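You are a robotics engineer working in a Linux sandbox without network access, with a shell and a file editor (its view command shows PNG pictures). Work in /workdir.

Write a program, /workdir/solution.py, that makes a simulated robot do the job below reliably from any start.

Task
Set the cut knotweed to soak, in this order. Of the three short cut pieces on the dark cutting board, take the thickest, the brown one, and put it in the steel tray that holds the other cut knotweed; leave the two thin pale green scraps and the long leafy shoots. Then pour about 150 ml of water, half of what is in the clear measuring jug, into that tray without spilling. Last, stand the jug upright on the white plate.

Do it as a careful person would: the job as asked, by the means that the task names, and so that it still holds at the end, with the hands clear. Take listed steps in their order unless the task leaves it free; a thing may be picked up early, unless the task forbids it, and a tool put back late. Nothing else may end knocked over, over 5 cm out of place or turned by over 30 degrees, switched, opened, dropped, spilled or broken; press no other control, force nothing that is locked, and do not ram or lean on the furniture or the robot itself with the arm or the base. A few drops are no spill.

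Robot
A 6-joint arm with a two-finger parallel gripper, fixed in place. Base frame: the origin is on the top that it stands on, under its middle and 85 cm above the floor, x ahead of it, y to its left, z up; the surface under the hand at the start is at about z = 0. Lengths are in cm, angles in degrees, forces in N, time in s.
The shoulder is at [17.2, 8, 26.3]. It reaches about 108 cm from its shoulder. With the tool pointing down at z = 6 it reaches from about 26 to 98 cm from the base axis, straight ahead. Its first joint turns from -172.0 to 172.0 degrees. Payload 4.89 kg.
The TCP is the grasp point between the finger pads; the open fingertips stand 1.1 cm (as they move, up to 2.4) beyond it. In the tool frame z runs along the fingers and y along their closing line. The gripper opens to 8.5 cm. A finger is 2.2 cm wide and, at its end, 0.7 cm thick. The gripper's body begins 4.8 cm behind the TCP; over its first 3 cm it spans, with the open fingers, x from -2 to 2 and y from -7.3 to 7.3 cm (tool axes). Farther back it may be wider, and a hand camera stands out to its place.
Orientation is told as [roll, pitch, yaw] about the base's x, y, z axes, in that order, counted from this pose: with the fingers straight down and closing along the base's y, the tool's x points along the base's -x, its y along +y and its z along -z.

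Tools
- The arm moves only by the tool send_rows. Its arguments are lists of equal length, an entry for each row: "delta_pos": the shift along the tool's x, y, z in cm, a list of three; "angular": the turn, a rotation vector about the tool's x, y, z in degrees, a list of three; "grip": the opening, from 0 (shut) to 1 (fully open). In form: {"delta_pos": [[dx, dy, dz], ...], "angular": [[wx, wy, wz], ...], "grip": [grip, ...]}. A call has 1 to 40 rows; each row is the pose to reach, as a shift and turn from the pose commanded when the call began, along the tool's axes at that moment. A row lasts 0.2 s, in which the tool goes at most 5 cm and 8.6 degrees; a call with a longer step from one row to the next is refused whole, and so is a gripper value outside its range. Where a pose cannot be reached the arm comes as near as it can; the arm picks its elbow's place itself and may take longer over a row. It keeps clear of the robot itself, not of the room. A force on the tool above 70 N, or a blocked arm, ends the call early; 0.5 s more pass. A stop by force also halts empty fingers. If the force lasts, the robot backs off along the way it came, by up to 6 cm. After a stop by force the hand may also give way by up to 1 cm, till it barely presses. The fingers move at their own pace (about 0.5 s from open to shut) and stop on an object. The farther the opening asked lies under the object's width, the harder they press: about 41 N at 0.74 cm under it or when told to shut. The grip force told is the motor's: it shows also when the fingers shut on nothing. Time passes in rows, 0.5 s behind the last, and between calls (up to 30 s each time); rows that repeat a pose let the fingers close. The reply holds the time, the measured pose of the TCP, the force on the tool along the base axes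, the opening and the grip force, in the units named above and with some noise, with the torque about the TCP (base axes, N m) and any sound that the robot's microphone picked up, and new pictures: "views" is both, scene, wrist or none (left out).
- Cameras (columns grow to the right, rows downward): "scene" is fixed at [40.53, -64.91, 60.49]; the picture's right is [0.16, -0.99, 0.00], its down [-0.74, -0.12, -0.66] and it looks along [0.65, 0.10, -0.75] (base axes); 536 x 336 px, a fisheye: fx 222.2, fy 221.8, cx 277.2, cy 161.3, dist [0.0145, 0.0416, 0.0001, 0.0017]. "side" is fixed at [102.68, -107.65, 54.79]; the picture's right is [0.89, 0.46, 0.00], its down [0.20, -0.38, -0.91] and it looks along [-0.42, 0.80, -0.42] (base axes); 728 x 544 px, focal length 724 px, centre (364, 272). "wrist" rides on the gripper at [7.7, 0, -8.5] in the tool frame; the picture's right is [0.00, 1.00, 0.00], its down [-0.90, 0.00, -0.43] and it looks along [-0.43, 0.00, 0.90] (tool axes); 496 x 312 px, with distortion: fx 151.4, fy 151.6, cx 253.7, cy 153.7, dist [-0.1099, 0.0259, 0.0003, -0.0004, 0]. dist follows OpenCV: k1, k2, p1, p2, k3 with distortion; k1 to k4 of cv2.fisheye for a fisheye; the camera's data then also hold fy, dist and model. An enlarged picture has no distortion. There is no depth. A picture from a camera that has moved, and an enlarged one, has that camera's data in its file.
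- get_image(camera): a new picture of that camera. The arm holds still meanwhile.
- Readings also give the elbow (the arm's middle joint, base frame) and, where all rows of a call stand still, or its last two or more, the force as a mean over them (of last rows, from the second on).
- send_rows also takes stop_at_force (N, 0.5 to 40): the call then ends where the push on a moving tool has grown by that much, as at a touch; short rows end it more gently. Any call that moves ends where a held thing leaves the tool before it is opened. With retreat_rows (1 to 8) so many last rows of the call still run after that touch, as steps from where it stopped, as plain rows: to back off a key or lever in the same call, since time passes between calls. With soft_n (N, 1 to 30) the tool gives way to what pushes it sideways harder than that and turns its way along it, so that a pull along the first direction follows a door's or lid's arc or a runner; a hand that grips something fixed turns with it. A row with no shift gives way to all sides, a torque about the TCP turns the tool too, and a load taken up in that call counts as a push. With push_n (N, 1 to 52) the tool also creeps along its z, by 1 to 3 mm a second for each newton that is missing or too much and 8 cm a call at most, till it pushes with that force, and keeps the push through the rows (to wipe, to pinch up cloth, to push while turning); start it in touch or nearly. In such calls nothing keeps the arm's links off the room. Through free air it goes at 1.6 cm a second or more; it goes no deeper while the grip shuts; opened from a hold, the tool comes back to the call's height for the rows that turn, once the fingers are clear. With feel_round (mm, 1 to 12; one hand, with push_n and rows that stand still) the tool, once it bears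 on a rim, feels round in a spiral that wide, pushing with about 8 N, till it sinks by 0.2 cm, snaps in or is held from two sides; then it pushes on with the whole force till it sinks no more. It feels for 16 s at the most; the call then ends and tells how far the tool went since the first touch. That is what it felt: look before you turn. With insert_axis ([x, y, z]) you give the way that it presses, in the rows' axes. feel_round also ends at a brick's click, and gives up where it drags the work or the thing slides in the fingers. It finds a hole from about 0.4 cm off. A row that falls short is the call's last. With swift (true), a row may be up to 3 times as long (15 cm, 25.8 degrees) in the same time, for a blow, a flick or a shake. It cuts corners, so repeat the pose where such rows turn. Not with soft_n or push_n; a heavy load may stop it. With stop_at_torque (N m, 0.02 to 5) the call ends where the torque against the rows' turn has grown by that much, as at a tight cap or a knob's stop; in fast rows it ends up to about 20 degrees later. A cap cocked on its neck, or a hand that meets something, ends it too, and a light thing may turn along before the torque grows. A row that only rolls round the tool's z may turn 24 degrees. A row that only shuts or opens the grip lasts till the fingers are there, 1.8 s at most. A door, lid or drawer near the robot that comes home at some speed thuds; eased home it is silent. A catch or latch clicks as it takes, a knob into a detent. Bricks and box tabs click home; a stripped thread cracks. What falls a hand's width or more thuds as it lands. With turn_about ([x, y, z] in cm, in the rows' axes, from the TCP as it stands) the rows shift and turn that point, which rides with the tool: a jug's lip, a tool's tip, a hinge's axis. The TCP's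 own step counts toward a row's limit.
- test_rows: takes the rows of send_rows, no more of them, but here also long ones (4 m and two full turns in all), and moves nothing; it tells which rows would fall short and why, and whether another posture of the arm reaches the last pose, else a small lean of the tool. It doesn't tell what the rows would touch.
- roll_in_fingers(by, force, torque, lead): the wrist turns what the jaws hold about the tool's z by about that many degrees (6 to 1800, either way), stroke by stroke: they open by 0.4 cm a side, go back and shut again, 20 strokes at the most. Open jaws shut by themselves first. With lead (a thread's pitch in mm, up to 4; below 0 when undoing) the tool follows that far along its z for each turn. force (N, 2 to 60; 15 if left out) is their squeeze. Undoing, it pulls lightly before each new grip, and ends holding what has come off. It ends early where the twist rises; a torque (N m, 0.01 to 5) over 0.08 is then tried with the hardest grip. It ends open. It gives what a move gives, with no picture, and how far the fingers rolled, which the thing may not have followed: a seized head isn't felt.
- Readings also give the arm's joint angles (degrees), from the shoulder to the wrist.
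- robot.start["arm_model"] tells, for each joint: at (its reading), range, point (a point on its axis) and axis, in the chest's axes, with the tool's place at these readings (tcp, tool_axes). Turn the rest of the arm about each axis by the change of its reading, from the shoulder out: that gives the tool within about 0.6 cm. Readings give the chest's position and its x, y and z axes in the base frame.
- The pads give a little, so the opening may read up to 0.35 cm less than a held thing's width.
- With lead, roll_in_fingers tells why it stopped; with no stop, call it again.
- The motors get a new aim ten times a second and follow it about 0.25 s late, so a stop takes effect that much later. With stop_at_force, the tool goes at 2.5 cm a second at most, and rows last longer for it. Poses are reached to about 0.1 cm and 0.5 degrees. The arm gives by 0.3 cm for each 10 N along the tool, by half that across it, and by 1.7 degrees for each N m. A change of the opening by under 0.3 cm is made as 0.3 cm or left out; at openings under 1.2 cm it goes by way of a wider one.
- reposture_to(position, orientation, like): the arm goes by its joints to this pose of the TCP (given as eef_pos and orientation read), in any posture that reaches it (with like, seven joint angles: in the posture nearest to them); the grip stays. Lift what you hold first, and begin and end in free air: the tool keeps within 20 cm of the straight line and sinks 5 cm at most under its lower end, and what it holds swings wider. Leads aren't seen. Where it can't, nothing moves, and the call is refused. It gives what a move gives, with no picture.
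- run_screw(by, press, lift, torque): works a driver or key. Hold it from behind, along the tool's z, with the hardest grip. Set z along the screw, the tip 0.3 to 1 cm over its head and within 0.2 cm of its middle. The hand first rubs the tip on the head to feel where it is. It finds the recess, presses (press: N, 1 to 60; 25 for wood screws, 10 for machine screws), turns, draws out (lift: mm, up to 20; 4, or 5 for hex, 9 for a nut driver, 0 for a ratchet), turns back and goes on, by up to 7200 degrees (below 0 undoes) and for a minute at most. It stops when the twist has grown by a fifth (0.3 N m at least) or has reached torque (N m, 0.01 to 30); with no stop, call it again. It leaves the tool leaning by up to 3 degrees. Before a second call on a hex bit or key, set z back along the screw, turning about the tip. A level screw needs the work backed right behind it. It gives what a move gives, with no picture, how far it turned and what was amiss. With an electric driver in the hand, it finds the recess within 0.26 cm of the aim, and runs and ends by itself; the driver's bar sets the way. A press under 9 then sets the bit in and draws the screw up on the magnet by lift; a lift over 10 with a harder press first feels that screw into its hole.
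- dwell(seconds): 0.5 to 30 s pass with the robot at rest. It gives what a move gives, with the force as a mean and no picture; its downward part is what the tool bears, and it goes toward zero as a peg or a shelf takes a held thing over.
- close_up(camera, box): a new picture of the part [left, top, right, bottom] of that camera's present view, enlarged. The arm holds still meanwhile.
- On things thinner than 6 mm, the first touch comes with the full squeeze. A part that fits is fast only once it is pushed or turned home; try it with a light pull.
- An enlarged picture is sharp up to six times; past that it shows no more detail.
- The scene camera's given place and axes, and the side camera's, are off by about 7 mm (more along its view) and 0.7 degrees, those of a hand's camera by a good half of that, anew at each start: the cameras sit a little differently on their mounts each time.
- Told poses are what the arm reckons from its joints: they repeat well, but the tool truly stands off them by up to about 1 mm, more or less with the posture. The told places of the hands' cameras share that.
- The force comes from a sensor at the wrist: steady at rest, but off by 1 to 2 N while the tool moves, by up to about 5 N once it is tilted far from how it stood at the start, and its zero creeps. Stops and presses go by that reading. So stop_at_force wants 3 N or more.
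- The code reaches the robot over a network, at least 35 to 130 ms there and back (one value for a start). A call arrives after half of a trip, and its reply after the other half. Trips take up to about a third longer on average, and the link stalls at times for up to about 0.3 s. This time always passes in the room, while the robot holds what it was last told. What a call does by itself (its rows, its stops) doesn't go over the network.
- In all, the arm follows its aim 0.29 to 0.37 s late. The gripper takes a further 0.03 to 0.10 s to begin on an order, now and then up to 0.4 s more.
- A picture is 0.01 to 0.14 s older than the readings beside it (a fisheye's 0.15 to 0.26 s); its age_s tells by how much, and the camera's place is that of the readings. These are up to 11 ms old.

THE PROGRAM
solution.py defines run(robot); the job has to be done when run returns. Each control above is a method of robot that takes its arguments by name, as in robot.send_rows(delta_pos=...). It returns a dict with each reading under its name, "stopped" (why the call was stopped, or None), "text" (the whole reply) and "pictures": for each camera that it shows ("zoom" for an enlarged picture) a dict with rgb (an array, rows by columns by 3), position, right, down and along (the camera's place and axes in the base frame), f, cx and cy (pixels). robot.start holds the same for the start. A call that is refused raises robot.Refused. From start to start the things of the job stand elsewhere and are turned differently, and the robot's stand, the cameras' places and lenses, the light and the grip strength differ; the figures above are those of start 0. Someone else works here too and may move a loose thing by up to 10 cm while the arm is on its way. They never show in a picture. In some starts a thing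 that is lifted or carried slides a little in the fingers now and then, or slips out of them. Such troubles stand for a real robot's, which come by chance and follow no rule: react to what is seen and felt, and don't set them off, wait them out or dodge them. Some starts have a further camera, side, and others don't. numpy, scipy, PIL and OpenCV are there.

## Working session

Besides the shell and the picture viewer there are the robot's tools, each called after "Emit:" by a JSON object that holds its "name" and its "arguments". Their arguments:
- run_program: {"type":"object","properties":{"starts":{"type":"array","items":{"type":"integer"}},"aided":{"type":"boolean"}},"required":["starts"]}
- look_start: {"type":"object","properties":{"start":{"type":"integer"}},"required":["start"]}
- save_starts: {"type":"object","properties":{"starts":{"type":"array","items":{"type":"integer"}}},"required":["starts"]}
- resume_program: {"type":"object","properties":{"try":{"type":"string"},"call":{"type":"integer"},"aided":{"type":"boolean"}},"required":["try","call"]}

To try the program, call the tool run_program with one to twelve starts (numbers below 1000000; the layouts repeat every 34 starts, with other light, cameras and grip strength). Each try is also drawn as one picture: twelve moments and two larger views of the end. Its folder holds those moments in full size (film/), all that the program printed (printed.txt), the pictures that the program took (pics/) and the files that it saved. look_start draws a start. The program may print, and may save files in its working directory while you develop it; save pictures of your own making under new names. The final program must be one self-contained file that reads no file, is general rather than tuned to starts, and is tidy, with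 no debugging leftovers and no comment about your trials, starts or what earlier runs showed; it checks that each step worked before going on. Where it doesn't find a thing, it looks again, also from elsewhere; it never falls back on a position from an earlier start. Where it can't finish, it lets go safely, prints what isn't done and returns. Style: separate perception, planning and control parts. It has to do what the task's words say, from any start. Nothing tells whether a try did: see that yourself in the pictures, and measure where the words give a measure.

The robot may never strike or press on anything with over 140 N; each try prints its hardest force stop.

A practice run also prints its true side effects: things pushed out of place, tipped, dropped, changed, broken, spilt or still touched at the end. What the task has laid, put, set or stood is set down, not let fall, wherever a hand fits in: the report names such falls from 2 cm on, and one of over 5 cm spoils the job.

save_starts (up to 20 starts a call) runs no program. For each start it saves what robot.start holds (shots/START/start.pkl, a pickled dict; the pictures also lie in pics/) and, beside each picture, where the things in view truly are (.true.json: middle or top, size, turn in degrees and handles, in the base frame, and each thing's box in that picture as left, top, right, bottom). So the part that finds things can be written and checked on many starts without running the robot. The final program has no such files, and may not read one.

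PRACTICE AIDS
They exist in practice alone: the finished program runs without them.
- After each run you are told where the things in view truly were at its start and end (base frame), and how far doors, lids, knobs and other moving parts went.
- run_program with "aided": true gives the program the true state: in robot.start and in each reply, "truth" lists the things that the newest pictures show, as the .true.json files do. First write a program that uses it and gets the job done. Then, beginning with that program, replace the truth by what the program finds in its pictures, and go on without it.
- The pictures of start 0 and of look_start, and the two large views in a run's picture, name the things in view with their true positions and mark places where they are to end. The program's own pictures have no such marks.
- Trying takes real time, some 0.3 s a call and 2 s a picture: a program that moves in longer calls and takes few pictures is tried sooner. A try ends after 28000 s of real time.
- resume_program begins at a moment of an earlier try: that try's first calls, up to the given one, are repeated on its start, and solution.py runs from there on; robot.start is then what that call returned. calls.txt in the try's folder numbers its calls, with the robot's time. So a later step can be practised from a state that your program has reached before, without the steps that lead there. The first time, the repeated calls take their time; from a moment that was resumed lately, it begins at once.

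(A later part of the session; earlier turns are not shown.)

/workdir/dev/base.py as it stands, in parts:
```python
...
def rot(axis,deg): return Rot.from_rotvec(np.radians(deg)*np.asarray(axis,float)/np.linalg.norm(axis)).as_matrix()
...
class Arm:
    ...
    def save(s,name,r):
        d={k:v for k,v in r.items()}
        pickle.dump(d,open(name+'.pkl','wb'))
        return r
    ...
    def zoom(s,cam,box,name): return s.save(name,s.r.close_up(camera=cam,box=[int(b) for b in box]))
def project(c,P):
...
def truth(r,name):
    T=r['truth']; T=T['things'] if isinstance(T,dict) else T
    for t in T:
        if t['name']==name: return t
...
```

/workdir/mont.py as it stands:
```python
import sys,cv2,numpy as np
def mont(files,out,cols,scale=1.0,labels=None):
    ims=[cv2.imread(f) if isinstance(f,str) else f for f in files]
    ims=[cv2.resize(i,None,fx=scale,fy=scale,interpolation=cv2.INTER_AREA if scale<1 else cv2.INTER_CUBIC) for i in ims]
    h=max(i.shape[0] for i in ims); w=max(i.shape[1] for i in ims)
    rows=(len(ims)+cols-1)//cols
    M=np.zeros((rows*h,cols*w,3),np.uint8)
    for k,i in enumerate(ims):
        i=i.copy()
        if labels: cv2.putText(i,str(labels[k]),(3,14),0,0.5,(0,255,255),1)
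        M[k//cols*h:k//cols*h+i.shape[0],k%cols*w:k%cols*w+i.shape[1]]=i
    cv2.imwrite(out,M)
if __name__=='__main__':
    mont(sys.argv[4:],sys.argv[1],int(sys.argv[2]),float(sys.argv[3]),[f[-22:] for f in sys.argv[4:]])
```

View /workdir/v/a.png

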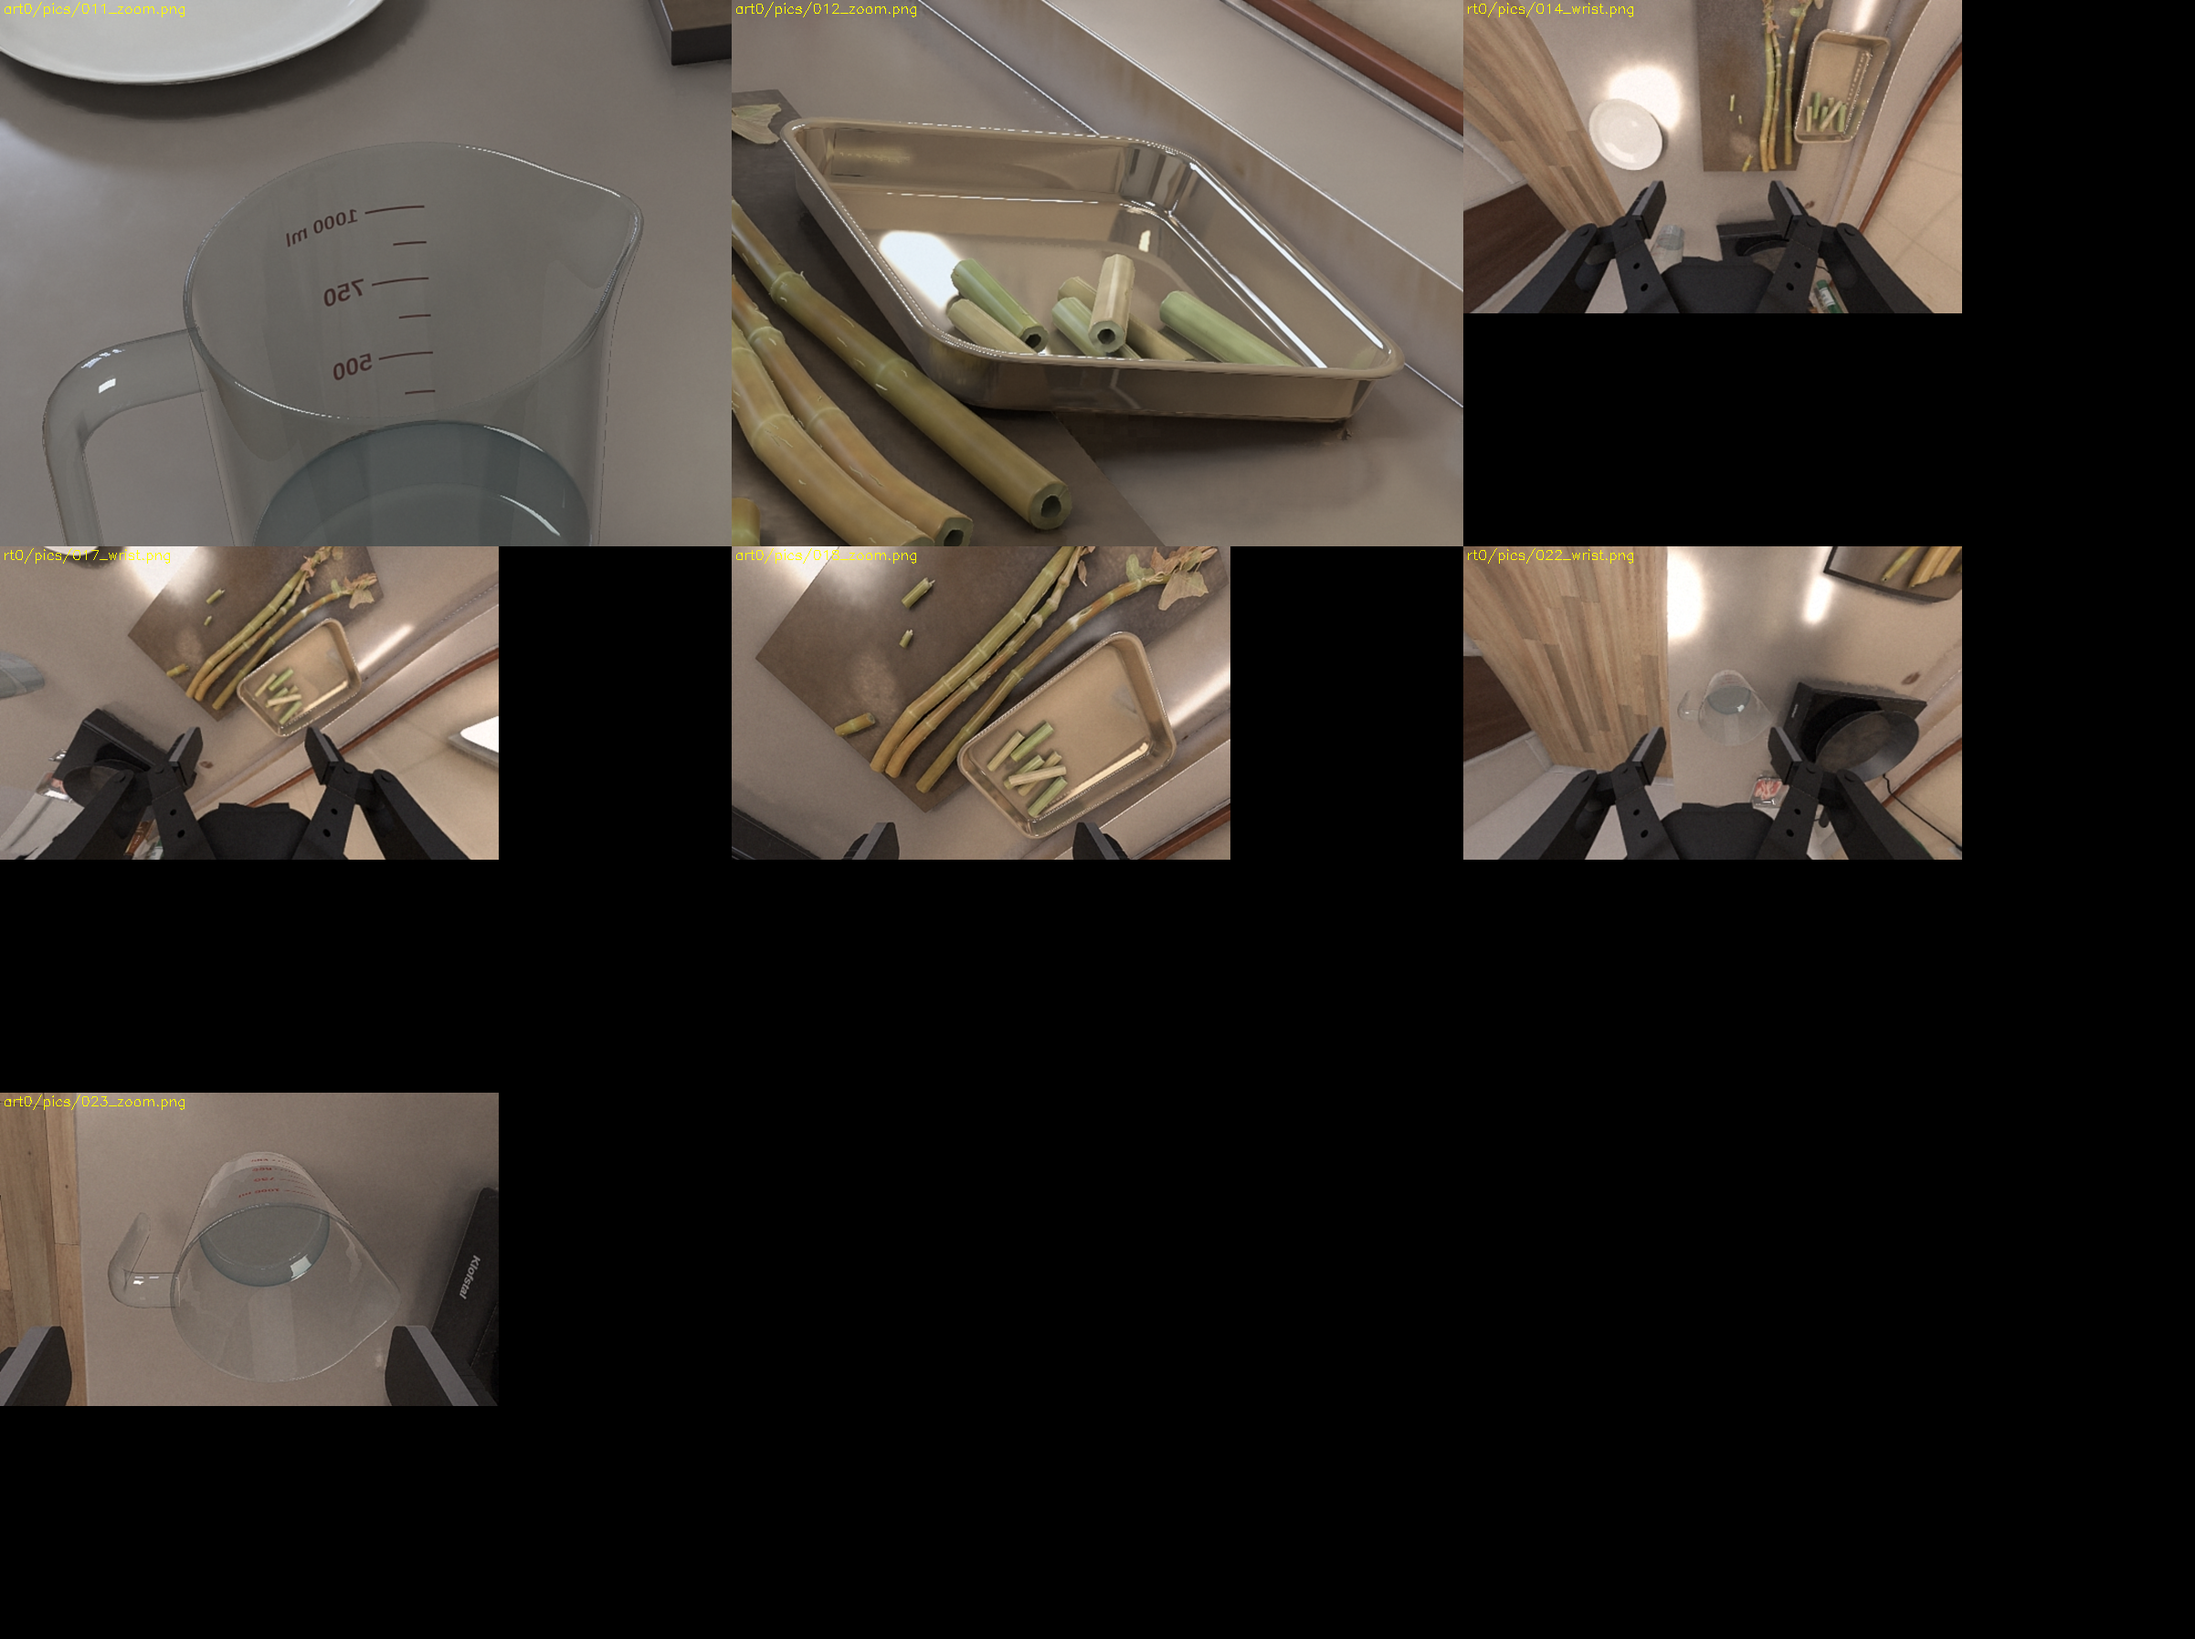

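```bash
cd /workdir; cat > dev/p2.py <<'E'
def run(robot):
    A=Arm(robot)
    t=truth(robot.start,'measuring jug'); c=robot.start['pictures']['side']
    u=project(c,t['centre'])[0]; d=np.linalg.norm(np.array(t['centre'])-c['position']); h=c['f']*10.5/d
    A.save('start',robot.start)
    A.zoom('side',[u[0]-h*1.33,u[1]-h,u[0]+h*1.33,u[1]+h],'s_jug')
E
cat dev/base.py dev/p2.py > solution.py
python3 - <<'E'
import pickle,json,glob,numpy as np,sys
sys.path.insert(0,'/workdir/dev')
from base import *
for s in range(34):
    d=pickle.load(open(f'/workdir/shots/{s}/start.pkl','rb')); c=d['pictures']['side']
    T={}
    for f in glob.glob(f'/workdir/shots/{s}/pics/*.true.json'):
        for t in json.load(open(f))['things']: T[t['name']]=t
    t=T['measuring jug']; v=np.array(t['centre'])-c['position']
    a=(np.degrees(np.arctan2(v[1],v[0]))-t['yaw'])%180
    print(s,round(a),project(c,[t['centre'][:2]+[-1]])[0].round(), round(np.degrees(np.arcsin(-v[2]/np.linalg.norm(v)))),end=' | ')
E
```

```text
0 78 [264. 586.] 43 | 1 134 [468. 586.] 30 | 2 24 [515. 574.] 37 | 3 153 [604. 410.] 23 | 4 31 [565. 376.] 24 | 5 11 [253. 571.] 38 | 6 20 [501. 491.] 36 | 7 164 [282. 480.] 38 | 8 129 [505. 571.] 42 | 9 47 [568. 474.] 38 | 10 122 [611. 410.] 23 | 11 131 [490. 567.] 43 | 12 17 [328. 569.] 35 | 13 106 [444. 586.] 43 | 14 69 [519. 505.] 34 | 15 20 [599. 383.] 23 | 16 154 [315. 559.] 35 | 17 179 [590. 453.] 21 | 18 144 [620. 361.] 19 | 19 85 [437. 570.] 43 | 20 20 [120. 521.] 33 | 21 115 [237. 533.] 41 | 22 75 [249. 576.] 43 | 23 21 [501. 509.] 38 | 24 172 [344. 568.] 35 | 25 41 [338. 569.] 27 | 26 52 [385. 588.] 45 | 27 124 [560. 470.] 36 | 28 117 [517. 570.] 42 | 29 91 [271. 574.] 40 | 30 17 [231. 538.] 28 | 31 154 [400. 539.] 37 | 32 25 [515. 562.] 48 | 33 86 [386. 555.] 45 |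 
```

Emit:
{"name": "run_program", "arguments": {"starts": [10,14,17,29,27,15], "aided": true}}

```text
start 10: the program ran to its end; ended at 0 s after 1 calls; force stops 0; side effects: none; picture: runs/005_start10/film.png
truly, at the start (base frame, cm): knotweed piece middle [49.8, -12.7, 2.6], turned -5.0 degrees; steel tray middle [79.0, -3.0, 2.6], turned -52.0 degrees; measuring jug middle [72.9, -76.3, 7.3], turned -105.0 degrees; side plate middle [45.8, -42.5, 1.0], turned 169.0 degrees; leafy tip of the slender knotweed shoot middle [59.1, -4.7, 3.4], turned 159.0 degrees; leafy tip of the stout knotweed shoot middle [55.1, -1.0, 2.8], turned 134.0 degrees; sixth length of the stout knotweed shoot middle [58.5, -5.4, 2.6], turned 136.0 degrees; fifth length of the stout knotweed shoot middle [62.1, -8.7, 2.7], turned 140.0 degrees; thin knotweed offcut middle [61.8, -20.4, 2.3], turned 126.0 degrees; fourth length of the stout knotweed shoot middle [65.5, -11.8, 2.8], turned 133.0 degrees; fourth length of the split knotweed shoot middle [63.3, -2.4, 2.5], turned 123.0 degrees; fourth length of the slender knotweed shoot middle [66.0, -9.9, 2.5], turned 135.0 degrees; fifth length of the split knotweed shoot middle [61.6, 0.7, 2.4], turned 113.0 degrees; cutting board middle [64.4, -14.2, 1.0], turned -51.0 degrees; third length of the split knotweed shoot middle [67.0, -7.0, 2.6], turned 131.0 degrees; leafy tip of the split knotweed shoot middle [60.2, 5.1, 2.9], turned 112.0 degrees
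truly, at the end (base frame, cm): knotweed piece middle [49.8, -12.7, 2.6], turned -5.0 degrees; steel tray middle [79.0, -3.0, 2.6], turned -52.0 degrees; measuring jug middle [72.9, -76.3, 7.3], turned -105.0 degrees; side plate middle [45.8, -42.5, 1.0], turned 169.0 degrees; leafy tip of the slender knotweed shoot middle [59.1, -4.7, 3.4], turned 159.0 degrees; leafy tip of the stout knotweed shoot middle [55.1, -1.0, 2.8], turned 134.0 degrees; sixth length of the stout knotweed shoot middle [58.5, -5.4, 2.6], turned 136.0 degrees; fifth length of the stout knotweed shoot middle [62.1, -8.7, 2.7], turned 140.0 degrees; thin knotweed offcut middle [61.8, -20.4, 2.3], turned 126.0 degrees; fourth length of the stout knotweed shoot middle [65.5, -11.8, 2.8], turned 133.0 degrees; fourth length of the split knotweed shoot middle [63.3, -2.4, 2.5], turned 123.0 degrees; fourth length of the slender knotweed shoot middle [66.0, -9.9, 2.5], turned 135.0 degrees; fifth length of the split knotweed shoot middle [61.6, 0.7, 2.4], turned 113.0 degrees; cutting board middle [64.4, -14.2, 1.0], turned -51.0 degrees; third length of the split knotweed shoot middle [67.0, -7.0, 2.6], turned 131.0 degrees; leafy tip of the split knotweed shoot middle [60.2, 5.1, 2.9], turned 112.0 degrees

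start 14: the program ran to its end; ended at 0 s after 1 calls; force stops 0; side effects: none; picture: runs/005_start14/film.png
truly, at the start (base frame, cm): knotweed piece middle [52.3, -11.2, 2.6], turned 17.0 degrees; steel tray middle [82.6, -6.6, 2.6], turned -53.0 degrees; measuring jug middle [75.7, -72.0, 7.3], turned 174.0 degrees; side plate middle [39.2, -40.0, 1.0], turned 33.0 degrees; dish cloth middle [46.3, 21.5, 1.2], its own corners [[45.7, 31.4, 0.1], [53.9, 22.8, 2.3], [55.4, 17.3, 0.1], [43.9, 20.1, 1.2]], 50% lying open; leafy tip of the split knotweed shoot middle [63.8, 1.5, 2.9], turned 112.0 degrees; dial middle [50.2, 47.4, 9.4], turned to 0.0 degrees (shut 0.0, open 355.0); leafy tip of the stout knotweed shoot middle [58.7, -4.5, 2.8], turned 134.0 degrees; fifth length of the split knotweed shoot middle [65.1, -2.9, 2.4], turned 113.0 degrees; kitchen timer middle [50.2, 47.4, 6.3], turned -45.0 degrees; fourth length of the split knotweed shoot middle [66.9, -5.9, 2.5], turned 123.0 degrees; leafy tip of the slender knotweed shoot middle [62.7, -8.2, 3.4], turned 159.0 degrees; kitchen scale middle [28.3, 10.6, 0.9], turned -45.0 degrees; sixth length of the stout knotweed shoot middle [62.0, -8.9, 2.6], turned 136.0 degrees; sixth length of the slender knotweed shoot middle [65.8, -10.0, 2.6], turned 152.0 degrees; steel mixing bowl middle [30.4, 42.4, 5.3], turned -45.0 degrees
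truly, at the end (base frame, cm): knotweed piece middle [52.3, -11.2, 2.6], turned 17.0 degrees; steel tray middle [82.6, -6.6, 2.6], turned -53.0 degrees; measuring jug middle [75.7, -72.0, 7.3], turned 174.0 degrees; side plate middle [39.2, -40.0, 1.0], turned 33.0 degrees; dish cloth middle [46.3, 21.5, 1.2], its own corners [[45.7, 31.4, 0.1], [53.9, 22.8, 2.3], [55.4, 17.3, 0.1], [43.9, 20.1, 1.2]], 50% lying open; leafy tip of the split knotweed shoot middle [63.8, 1.5, 2.9], turned 112.0 degrees; dial middle [50.2, 47.4, 9.4], turned to 0.0 degrees (shut 0.0, open 355.0); leafy tip of the stout knotweed shoot middle [58.7, -4.5, 2.8], turned 134.0 degrees; fifth length of the split knotweed shoot middle [65.1, -2.9, 2.4], turned 113.0 degrees; kitchen timer middle [50.2, 47.4, 6.3], turned -45.0 degrees; fourth length of the split knotweed shoot middle [66.9, -5.9, 2.5], turned 123.0 degrees; leafy tip of the slender knotweed shoot middle [62.7, -8.2, 3.4], turned 159.0 degrees; kitchen scale middle [28.3, 10.6, 0.9], turned -45.0 degrees; sixth length of the stout knotweed shoot middle [62.0, -8.9, 2.6], turned 136.0 degrees; sixth length of the slender knotweed shoot middle [65.8, -10.0, 2.6], turned 152.0 degrees; steel mixing bowl middle [30.4, 42.4, 5.3], turned -45.0 degrees
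truly, parts that move: dial turns from 0 (shut) to 355 (open) degrees: 0 at the start, 0 to 0 on the way, 0 at the end

start 17: the program ran to its end; ended at 0 s after 1 calls; force stops 0; side effects: none; picture: runs/005_start17/film.png
truly, at the start (base frame, cm): knotweed piece middle [55.9, -14.9, 2.6], turned 80.0 degrees; steel tray middle [79.0, -3.0, 2.6], turned -52.0 degrees; measuring jug middle [65.7, -56.6, 7.3], turned -133.0 degrees; side plate middle [32.7, -33.1, 1.0], turned 119.0 degrees; thin knotweed offcut middle [61.8, -20.4, 2.3], turned 126.0 degrees; fifth length of the stout knotweed shoot middle [62.1, -8.7, 2.7], turned 140.0 degrees; leafy tip of the slender knotweed shoot middle [59.1, -4.7, 3.4], turned 159.0 degrees; fourth length of the stout knotweed shoot middle [65.5, -11.8, 2.8], turned 133.0 degrees; knotweed stub middle [65.9, -22.1, 2.3], turned 143.0 degrees; sixth length of the stout knotweed shoot middle [58.5, -5.4, 2.6], turned 136.0 degrees; third length of the stout knotweed shoot middle [68.8, -15.6, 2.8], turned 130.0 degrees; fourth length of the slender knotweed shoot middle [66.0, -9.9, 2.5], turned 135.0 degrees; cutting board middle [64.4, -14.2, 1.0], turned -51.0 degrees; third length of the slender knotweed shoot middle [69.1, -13.3, 2.6], turned 130.0 degrees; leafy tip of the stout knotweed shoot middle [55.1, -1.0, 2.8], turned 134.0 degrees; third length of the split knotweed shoot middle [67.0, -7.0, 2.6], turned 131.0 degrees
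truly, at the end (base frame, cm): knotweed piece middle [55.9, -14.9, 2.6], turned 80.0 degrees; steel tray middle [79.0, -3.0, 2.6], turned -52.0 degrees; measuring jug middle [65.7, -56.6, 7.3], turned -133.0 degrees; side plate middle [32.7, -33.1, 1.0], turned 119.0 degrees; thin knotweed offcut middle [61.8, -20.4, 2.3], turned 126.0 degrees; fifth length of the stout knotweed shoot middle [62.1, -8.7, 2.7], turned 140.0 degrees; leafy tip of the slender knotweed shoot middle [59.1, -4.7, 3.4], turned 159.0 degrees; fourth length of the stout knotweed shoot middle [65.5, -11.8, 2.8], turned 133.0 degrees; knotweed stub middle [65.9, -22.1, 2.3], turned 143.0 degrees; sixth length of the stout knotweed shoot middle [58.5, -5.4, 2.6], turned 136.0 degrees; third length of the stout knotweed shoot middle [68.8, -15.6, 2.8], turned 130.0 degrees; fifth length of the slender knotweed shoot middle [63.9, -7.7, 2.5], turned 135.0 degrees; fourth length of the slender knotweed shoot middle [66.0, -9.9, 2.5], turned 135.0 degrees; cutting board middle [64.4, -14.2, 1.0], turned -51.0 degrees; third length of the slender knotweed shoot middle [69.1, -13.3, 2.6], turned 130.0 degrees; leafy tip of the stout knotweed shoot middle [55.1, -1.0, 2.8], turned 134.0 degrees

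start 29: the program crashed; ended at 0 s after 1 calls; force stops 0; side effects: none; picture: runs/005_start29/film.png
truly, at the start (base frame, cm): knotweed piece middle [77.1, -35.5, 2.6], turned -154.0 degrees; steel tray middle [82.6, -6.6, 2.6], turned -53.0 degrees; measuring jug middle [76.5, -65.7, 7.3], turned -145.0 degrees; side plate middle [48.6, -41.6, 1.0], turned -53.0 degrees; thin knotweed offcut middle [65.3, -23.9, 2.3], turned 126.0 degrees; knotweed stub middle [69.5, -25.7, 2.3], turned 143.0 degrees; leafy tip of the slender knotweed shoot middle [62.7, -8.2, 3.4], turned 159.0 degrees; fifth length of the stout knotweed shoot middle [65.6, -12.2, 2.7], turned 140.0 degrees; sixth length of the stout knotweed shoot middle [62.0, -8.9, 2.6], turned 136.0 degrees; fourth length of the stout knotweed shoot middle [69.0, -15.4, 2.8], turned 133.0 degrees; cutting board middle [68.0, -17.7, 1.0], turned -51.0 degrees; sixth length of the slender knotweed shoot middle [65.8, -10.0, 2.6], turned 152.0 degrees; leafy tip of the stout knotweed shoot middle [58.7, -4.5, 2.8], turned 134.0 degrees; fifth length of the slender knotweed shoot middle [67.5, -11.3, 2.5], turned 135.0 degrees; third length of the stout knotweed shoot middle [72.3, -19.2, 2.8], turned 130.0 degrees; fourth length of the slender knotweed shoot middle [69.6, -13.4, 2.5], turned 135.0 degrees
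truly, at the end (base frame, cm): knotweed piece middle [77.1, -35.5, 2.6], turned -154.0 degrees; steel tray middle [82.6, -6.6, 2.6], turned -53.0 degrees; measuring jug middle [76.5, -65.7, 7.3], turned -145.0 degrees; side plate middle [48.6, -41.6, 1.0], turned -53.0 degrees; thin knotweed offcut middle [65.3, -23.9, 2.3], turned 126.0 degrees; knotweed stub middle [69.5, -25.7, 2.3], turned 143.0 degrees; leafy tip of the slender knotweed shoot middle [62.7, -8.2, 3.4], turned 159.0 degrees; fifth length of the stout knotweed shoot middle [65.6, -12.2, 2.7], turned 140.0 degrees; sixth length of the stout knotweed shoot middle [62.0, -8.9, 2.6], turned 136.0 degrees; fourth length of the stout knotweed shoot middle [69.0, -15.4, 2.8], turned 133.0 degrees; cutting board middle [68.0, -17.7, 1.0], turned -51.0 degrees; sixth length of the slender knotweed shoot middle [65.8, -10.0, 2.6], turned 152.0 degrees; leafy tip of the stout knotweed shoot middle [58.7, -4.5, 2.8], turned 134.0 degrees; fifth length of the slender knotweed shoot middle [67.5, -11.3, 2.5], turned 135.0 degrees; third length of the stout knotweed shoot middle [72.3, -19.2, 2.8], turned 130.0 degrees; fourth length of the slender knotweed shoot middle [69.6, -13.4, 2.5], turned 135.0 degrees
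Traceback (most recent call last):
  File "solution.py", line 59, in run
    A.zoom('side',[u[0]-h*1.33,u[1]-h,u[0]+h*1.33,u[1]+h],'s_jug')
    ~~~~~~^^^^^^^^^^^^^^^^^^^^^^^^^^^^^^^^^^^^^^^^^^^^^^^^^^^^^^^^
  File "solution.py", line 35, in zoom
    def zoom(s,cam,box,name): return s.save(name,s.r.close_up(camera=cam,box=[int(b) for b in box]))
                                                 ~~~~~~~~~~~~^^^^^^^^^^^^^^^^^^^^^^^^^^^^^^^^^^^^^^
Refused: 614 is not a number from 0 to 544

start 27: the program ran to its end; ended at 0 s after 1 calls; force stops 0; side effects: none; picture: runs/005_start27/film.png
truly, at the start (base frame, cm): knotweed piece middle [46.2, -8.5, 2.6], turned -11.0 degrees; steel tray middle [79.0, -3.0, 2.6], turned -52.0 degrees; measuring jug middle [69.3, -70.1, 7.3], turned -86.0 degrees; side plate middle [35.9, -35.4, 1.0], turned -125.0 degrees; leafy tip of the split knotweed shoot middle [60.2, 5.1, 2.9], turned 112.0 degrees; fifth length of the split knotweed shoot middle [61.6, 0.7, 2.4], turned 113.0 degrees; leafy tip of the stout knotweed shoot middle [55.1, -1.0, 2.8], turned 134.0 degrees; leafy tip of the slender knotweed shoot middle [59.1, -4.7, 3.4], turned 159.0 degrees; fourth length of the split knotweed shoot middle [63.3, -2.4, 2.5], turned 123.0 degrees; sixth length of the stout knotweed shoot middle [58.5, -5.4, 2.6], turned 136.0 degrees; dish cloth middle [42.7, 25.1, 1.2], its own corners [[42.2, 34.9, 0.1], [50.4, 26.4, 2.3], [51.9, 20.9, 0.1], [40.4, 23.7, 1.2]], 50% lying open; fifth length of the stout knotweed shoot middle [62.1, -8.7, 2.7], turned 140.0 degrees; fifth length of the slender knotweed shoot middle [63.9, -7.7, 2.5], turned 135.0 degrees; third length of the split knotweed shoot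 middle [67.0, -7.0, 2.6], turned 131.0 degrees; fourth length of the slender knotweed shoot middle [66.0, -9.9, 2.5], turned 135.0 degrees; fourth length of the stout knotweed shoot middle [65.5, -11.8, 2.8], turned 133.0 degrees
truly, at the end (base frame, cm): knotweed piece middle [46.2, -8.5, 2.6], turned -11.0 degrees; steel tray middle [79.0, -3.0, 2.6], turned -52.0 degrees; measuring jug middle [69.3, -70.1, 7.3], turned -86.0 degrees; side plate middle [35.9, -35.4, 1.0], turned -125.0 degrees; leafy tip of the split knotweed shoot middle [60.2, 5.1, 2.9], turned 112.0 degrees; fifth length of the split knotweed shoot middle [61.6, 0.7, 2.4], turned 113.0 degrees; leafy tip of the stout knotweed shoot middle [55.1, -1.0, 2.8], turned 134.0 degrees; leafy tip of the slender knotweed shoot middle [59.1, -4.7, 3.4], turned 159.0 degrees; fourth length of the split knotweed shoot middle [63.3, -2.4, 2.5], turned 123.0 degrees; sixth length of the stout knotweed shoot middle [58.5, -5.4, 2.6], turned 136.0 degrees; dish cloth middle [42.7, 25.1, 1.2], its own corners [[42.2, 34.9, 0.1], [50.4, 26.4, 2.3], [51.9, 20.9, 0.1], [40.4, 23.7, 1.2]], 50% lying open; fifth length of the stout knotweed shoot middle [62.1, -8.7, 2.7], turned 140.0 degrees; fifth length of the slender knotweed shoot middle [63.9, -7.7, 2.5], turned 135.0 degrees; third length of the split knotweed shoot middle [67.0, -7.0, 2.6], turned 131.0 degrees; fourth length of the slender knotweed shoot middle [66.0, -9.9, 2.5], turned 135.0 degrees; fourth length of the stout knotweed shoot middle [65.5, -11.8, 2.8], turned 133.0 degrees

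start 15: the program ran to its end; ended at 0 s after 1 calls; force stops 0; side effects: none; picture: runs/005_start15/film.png
truly, at the start (base frame, cm): knotweed piece middle [60.9, -13.8, 2.6], turned 125.0 degrees; steel tray middle [82.6, -6.6, 2.6], turned -52.0 degrees; measuring jug middle [59.3, -55.8, 7.3], turned -10.0 degrees; side plate middle [32.0, -35.4, 1.0], turned 38.0 degrees; leafy tip of the stout knotweed shoot middle [58.7, -4.5, 2.8], turned 134.0 degrees; leafy tip of the split knotweed shoot middle [63.8, 1.6, 2.9], turned 112.0 degrees; leafy tip of the slender knotweed shoot middle [62.7, -8.2, 3.4], turned 159.0 degrees; sixth length of the stout knotweed shoot middle [62.0, -8.9, 2.6], turned 136.0 degrees; kitchen scale tare button middle [26.1, 0.6, 1.9], slid to -0.0 (shut 0.0, open 0.2); fifth length of the split knotweed shoot middle [65.1, -2.9, 2.4], turned 113.0 degrees; kitchen scale middle [28.3, 10.6, 0.9], turned -45.0 degrees; dish cloth middle [46.2, 21.5, 1.2], its own corners [[45.7, 31.4, 0.1], [53.9, 22.8, 2.3], [55.4, 17.3, 0.1], [43.9, 20.2, 1.2]], 50% lying open; fourth length of the split knotweed shoot middle [66.9, -5.9, 2.5], turned 123.0 degrees; fifth length of the stout knotweed shoot middle [65.6, -12.2, 2.7], turned 140.0 degrees
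truly, at the end (base frame, cm): knotweed piece middle [60.9, -13.8, 2.6], turned 125.0 degrees; steel tray middle [82.6, -6.6, 2.6], turned -52.0 degrees; measuring jug middle [59.3, -55.8, 7.3], turned -10.0 degrees; side plate middle [32.0, -35.4, 1.0], turned 38.0 degrees; leafy tip of the stout knotweed shoot middle [58.7, -4.5, 2.8], turned 134.0 degrees; leafy tip of the split knotweed shoot middle [63.8, 1.6, 2.9], turned 112.0 degrees; leafy tip of the slender knotweed shoot middle [62.7, -8.2, 3.4], turned 159.0 degrees; sixth length of the stout knotweed shoot middle [62.0, -8.9, 2.6], turned 136.0 degrees; kitchen scale tare button middle [26.1, 0.6, 1.9], slid to -0.0 (shut 0.0, open 0.2); fifth length of the split knotweed shoot middle [65.1, -2.9, 2.4], turned 113.0 degrees; kitchen scale middle [28.3, 10.6, 0.9], turned -45.0 degrees; dish cloth middle [46.2, 21.5, 1.2], its own corners [[45.7, 31.4, 0.1], [53.9, 22.8, 2.3], [55.4, 17.3, 0.1], [43.9, 20.2, 1.2]], 50% lying open; fourth length of the split knotweed shoot middle [66.9, -5.9, 2.5], turned 123.0 degrees; fifth length of the stout knotweed shoot middle [65.6, -12.2, 2.7], turned 140.0 degrees
truly, parts that move: kitchen scale tare button slides from 0 (shut) to 2 (open) mm: -0 at the start, -0 to -0 on the way, -0 at the end
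```

```bash
cd /workdir; python3 mont.py v/a.png 2 1 runs/005_start10/pics/*zoom.png runs/005_start14/pics/*zoom.png runs/005_start17/pics/*zoom.png runs/005_start27/pics/*zoom.png
```

```text
(no output)
```

View /workdir/v/a.png

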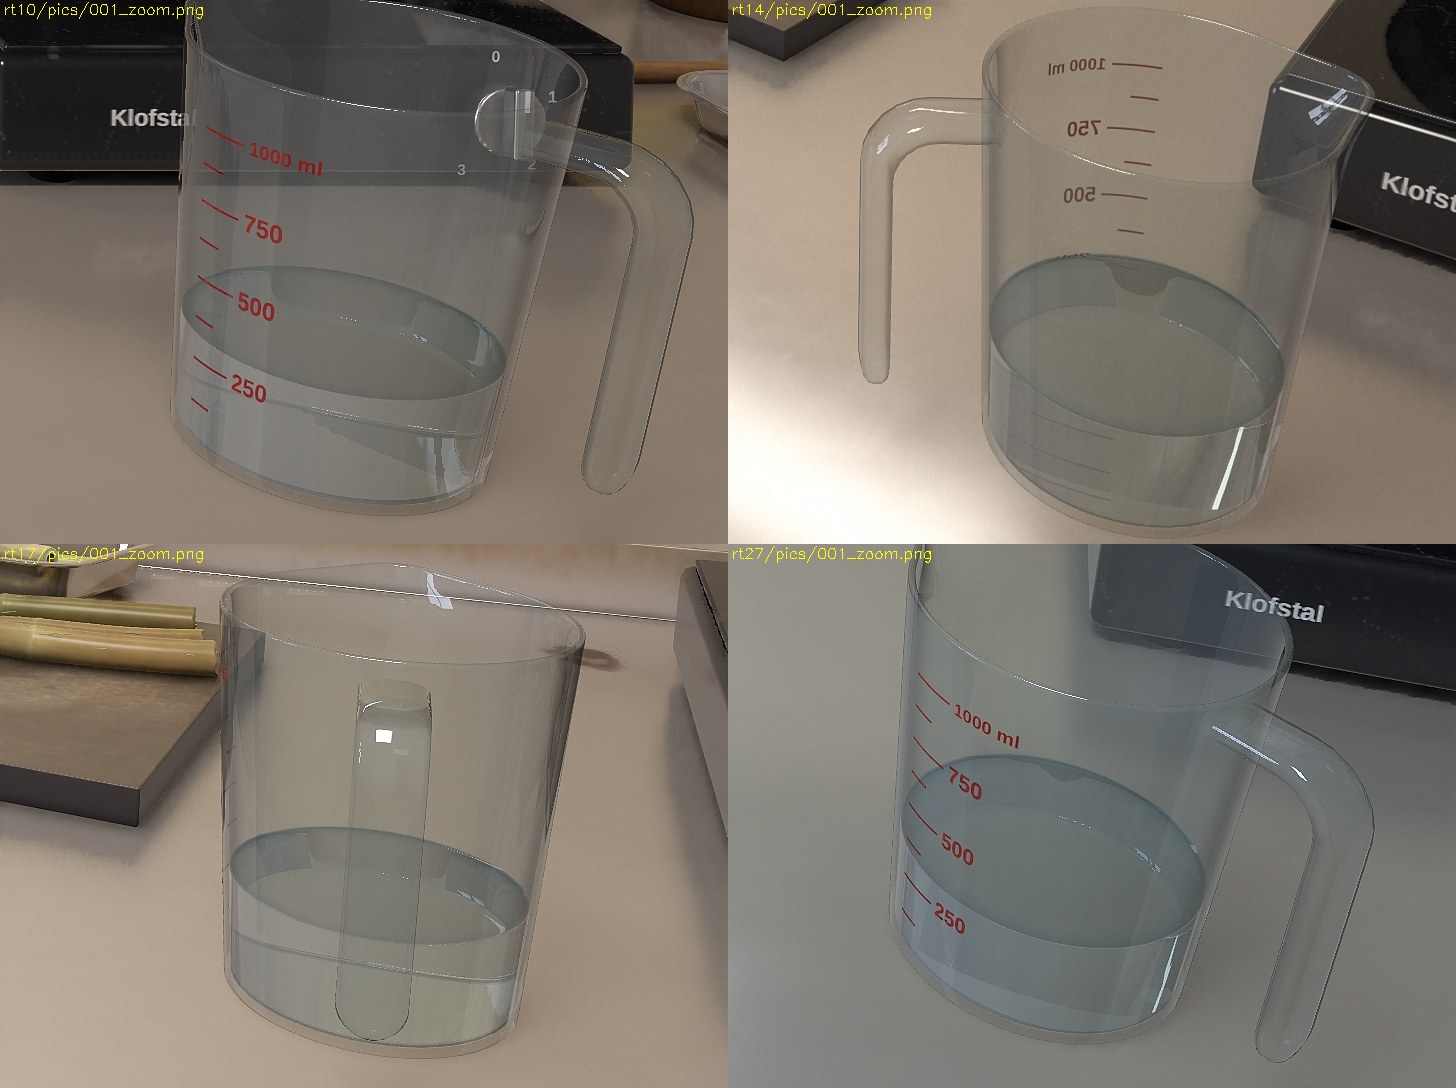

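```bash
cd /workdir; cat > dev/fitjug0.py <<'E'
import sys; sys.path.insert(0,'/workdir/dev'); sys.path.insert(0,'/workdir')
from base import *
from mont import mont
from scipy.optimize import least_squares
# hand-picked outline points per picture
D={14:dict(rim=[(254,65),(270,32),(310,13),(370,6),(450,14),(262,100),(300,138),(370,168),(450,186),(510,187)],
           bot=[(254,430),(272,472),(330,513),(400,534),(450,537),(510,522)],
           wat=[(261,315),(290,272),(370,254),(450,266),(520,306),(556,372),(530,416),(450,435),(370,421),(290,374)],
           hand=[(146,200),(146,350)], top=[(250,122)], tip=[(147,383)], sp=[(643,98)]),
   17:dict(rim=[(220,57),(240,37),(300,24),(520,52),(570,72),(586,92),(550,113),(470,120),(380,113),(280,93)],
           bot=[(224,440),(260,472),(330,500),(420,514),(490,505),(518,483)],
           wat=[(230,319),(270,291),(340,283),(430,294),(500,324),(528,361),(500,391),(440,399),(340,386),(260,356)],
           hand=[(388,250),(375,450)],top=[(395,152)],tip=[(372,496)],sp=[(415,19)]),
   10:dict(rim=[(450,13),(530,37),(575,62),(587,84),(560,106),(480,116),(380,107),(280,79),(215,48)],
           bot=[(171,420),(190,454),(260,490),(340,511),(410,515),(470,501)],
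           wat=[(182,305),(215,275),(290,266),(380,279),(470,317),(507,362),(480,389),(400,400),(300,381),(215,343)],
           hand=[(655,270),(615,450)],top=[(560,139)],tip=[(606,494)],sp=[])}
cams={};tr={}
for s in D:
    cams[s]=pickle.load(open(f'/workdir/runs/005_start{s}/s_jug.pkl','rb'))['pictures']['zoom']
    tr[s]=truth(pickle.load(open(f'/workdir/runs/005_start{s}/start.pkl','rb')),'measuring jug')
def frame(s,off,d):
    t=tr[s]; R=rot([0,0,1],t['yaw']); return lambda P:np.atleast_2d(P)@R.T+np.array(t['centre'][:2]+[0])-R[:,0]*off+d
def circ(r,z): a=np.linspace(0,2*np.pi,1500); return np.c_[r*np.cos(a),r*np.sin(a),z+0*a]
def dist(c,P,pts):
    u=project(c,P); return [np.min(np.hypot(*(u-p).T)) for p in pts]
def res(x):
    rt,rb,rw,hx,hz,tz,sx,sz,H=x[:9]; out=[]
    for i,s in enumerate(D):
        d=x[9+4*i:12+4*i]; zw=x[12+4*i]; F=frame(s,1.3,d); c=cams[s]; q=D[s]
        out+=dist(c,F(circ(rt,H)),q['rim'])+dist(c,F(circ(rb,0)),q['bot'])+dist(c,F(circ(rw,zw)),q['wat'])
        z=np.linspace(2,12,500); out+=dist(c,F(np.c_[hx+0*z,0*z,z]),q['hand'])
        z=np.linspace(5,9,500); out+=dist(c,F(np.c_[z,0*z,hz+0*z]),q['top'])
        out+=dist(c,F([hx,0,tz]),q['tip'])+dist(c,F([-sx,0,sz]),q['sp'])
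        out+=list(d*1.0)
    out.append((H-14.5)*30)
    return np.array(out)
x0=[6,5,5,9.3,12.8,3,7.3,14.5,14.5]+[0,0,0,4.2]*3
r=least_squares(res,x0,diff_step=None,x_scale=1,loss='soft_l1',f_scale=2)
print('rt,rb,rw,hx,hz,tz,sx,sz,H',r.x[:9].round(2)); print(r.x[9:].reshape(-1,4).round(2)); print(res(r.x).round(1))
E
python3 dev/fitjug0.py
```

```text
rt,rb,rw,hx,hz,tz,sx,sz,H [ 6.01  5.13  5.08  9.48 13.4   2.7   7.38 14.06 14.48]
[[ 0.53  0.36 -0.08  4.36]
 [ 1.13  0.38 -0.2   4.25]
 [ 0.35 -0.46  0.56  4.25]]
[ 1.1  5.1  4.6  2.5  0.4  2.4  3.9  1.2  1.3  0.3  1.4  2.6  0.7  3.4
  3.3  0.6  0.2  1.4  1.2  1.9  1.5  1.6  1.7  0.3  0.2  0.5  6.9  2.4
  2.3  6.2  1.1  0.5  0.4 -0.1  2.5  1.6  0.4  3.7  2.2  1.4  2.   2.
  2.3  0.1  2.1  0.6  0.9  0.4  1.   1.7  0.3  4.5  2.2  1.3  1.   0.5
  0.6  0.7  1.8  0.2  1.6  2.9  0.8  4.  18.5  1.1  0.4 -0.2  0.7  1.1
  1.8  2.1  0.5  1.3  0.4  6.4  9.3  0.6  4.5  1.   0.   0.6  0.1  1.8
  1.6  0.6  0.2  0.8  0.5  0.6  0.8  1.5  1.7  5.3  0.2  1.8  0.8  0.4
 -0.5  0.6 -0.5]
```

```bash
cd /workdir; cat >> dev/base.py <<'E'
def rays(c,uv):
    uv=np.atleast_2d(np.asarray(uv,float)); a=(uv[:,0]-c['cx'])/c['f']; b=(uv[:,1]-c['cy'])/c.get('fy',c['f'])
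    m=c.get('model')
    if m=='fisheye':
        td=np.hypot(a,b); th=td.copy(); k=c['dist']
        for _ in range(20): th=td/(1+k[0]*th**2+k[1]*th**4+k[2]*th**6+k[3]*th**8)
        d=np.c_[a/np.maximum(td,1e-9)*np.sin(th),b/np.maximum(td,1e-9)*np.sin(th),np.cos(th)]
    else:
        x,y=a.copy(),b.copy()
        if m=='radial':
            k=c['dist']
            for _ in range(30):
                r2=x*x+y*y; g=1+k[0]*r2+k[1]*r2**2
                x,y=(a-2*k[2]*x*y-k[3]*(r2+2*x*x))/g,(b-k[2]*(r2+2*y*y)-2*k[3]*x*y)/g
        d=np.c_[x,y,np.ones_like(x)]
    d=d@np.array([c['right'],c['down'],c['along']]); return d/np.linalg.norm(d,axis=1)[:,None]
def onplane(c,uv,z):
    d=rays(c,uv); return c['position']+d*((z-c['position'][2])/d[:,2])[:,None]
E
cat > dev/room.py <<'E'
import sys; sys.path.insert(0,'/workdir/dev'); sys.path.insert(0,'/workdir')
from base import *
from mont import mont
U=np.array([1,-1,0])/2**.5; V=np.array([1,1,0])/2**.5
ims=[]
for s in (4,5,12,6):
    c=pickle.load(open(f'shots/{s}/start.pkl','rb'))['pictures']['scene']
    im=cv2.resize(c['rgb'][...,::-1],None,fx=1.5,fy=1.5,interpolation=cv2.INTER_CUBIC)
    for (v,z),col in [((75,0),(0,0,255)),((75,60),(0,255,0)),((42,60),(255,0,0)),((42,65),(255,255,0)),((0,0),(255,0,255)),((65,0),(0,255,255))]:
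        P=np.arange(-20,140,5)[:,None]*U+v*V+[0,0,z]
        for u in project(c,P): cv2.circle(im,tuple((u*1.5).astype(int).tolist()),1,col,-1)
    ims.append(im)
mont(ims,'v/a.png',2)
E
python3 dev/room.py
```

```text
(no output)
```

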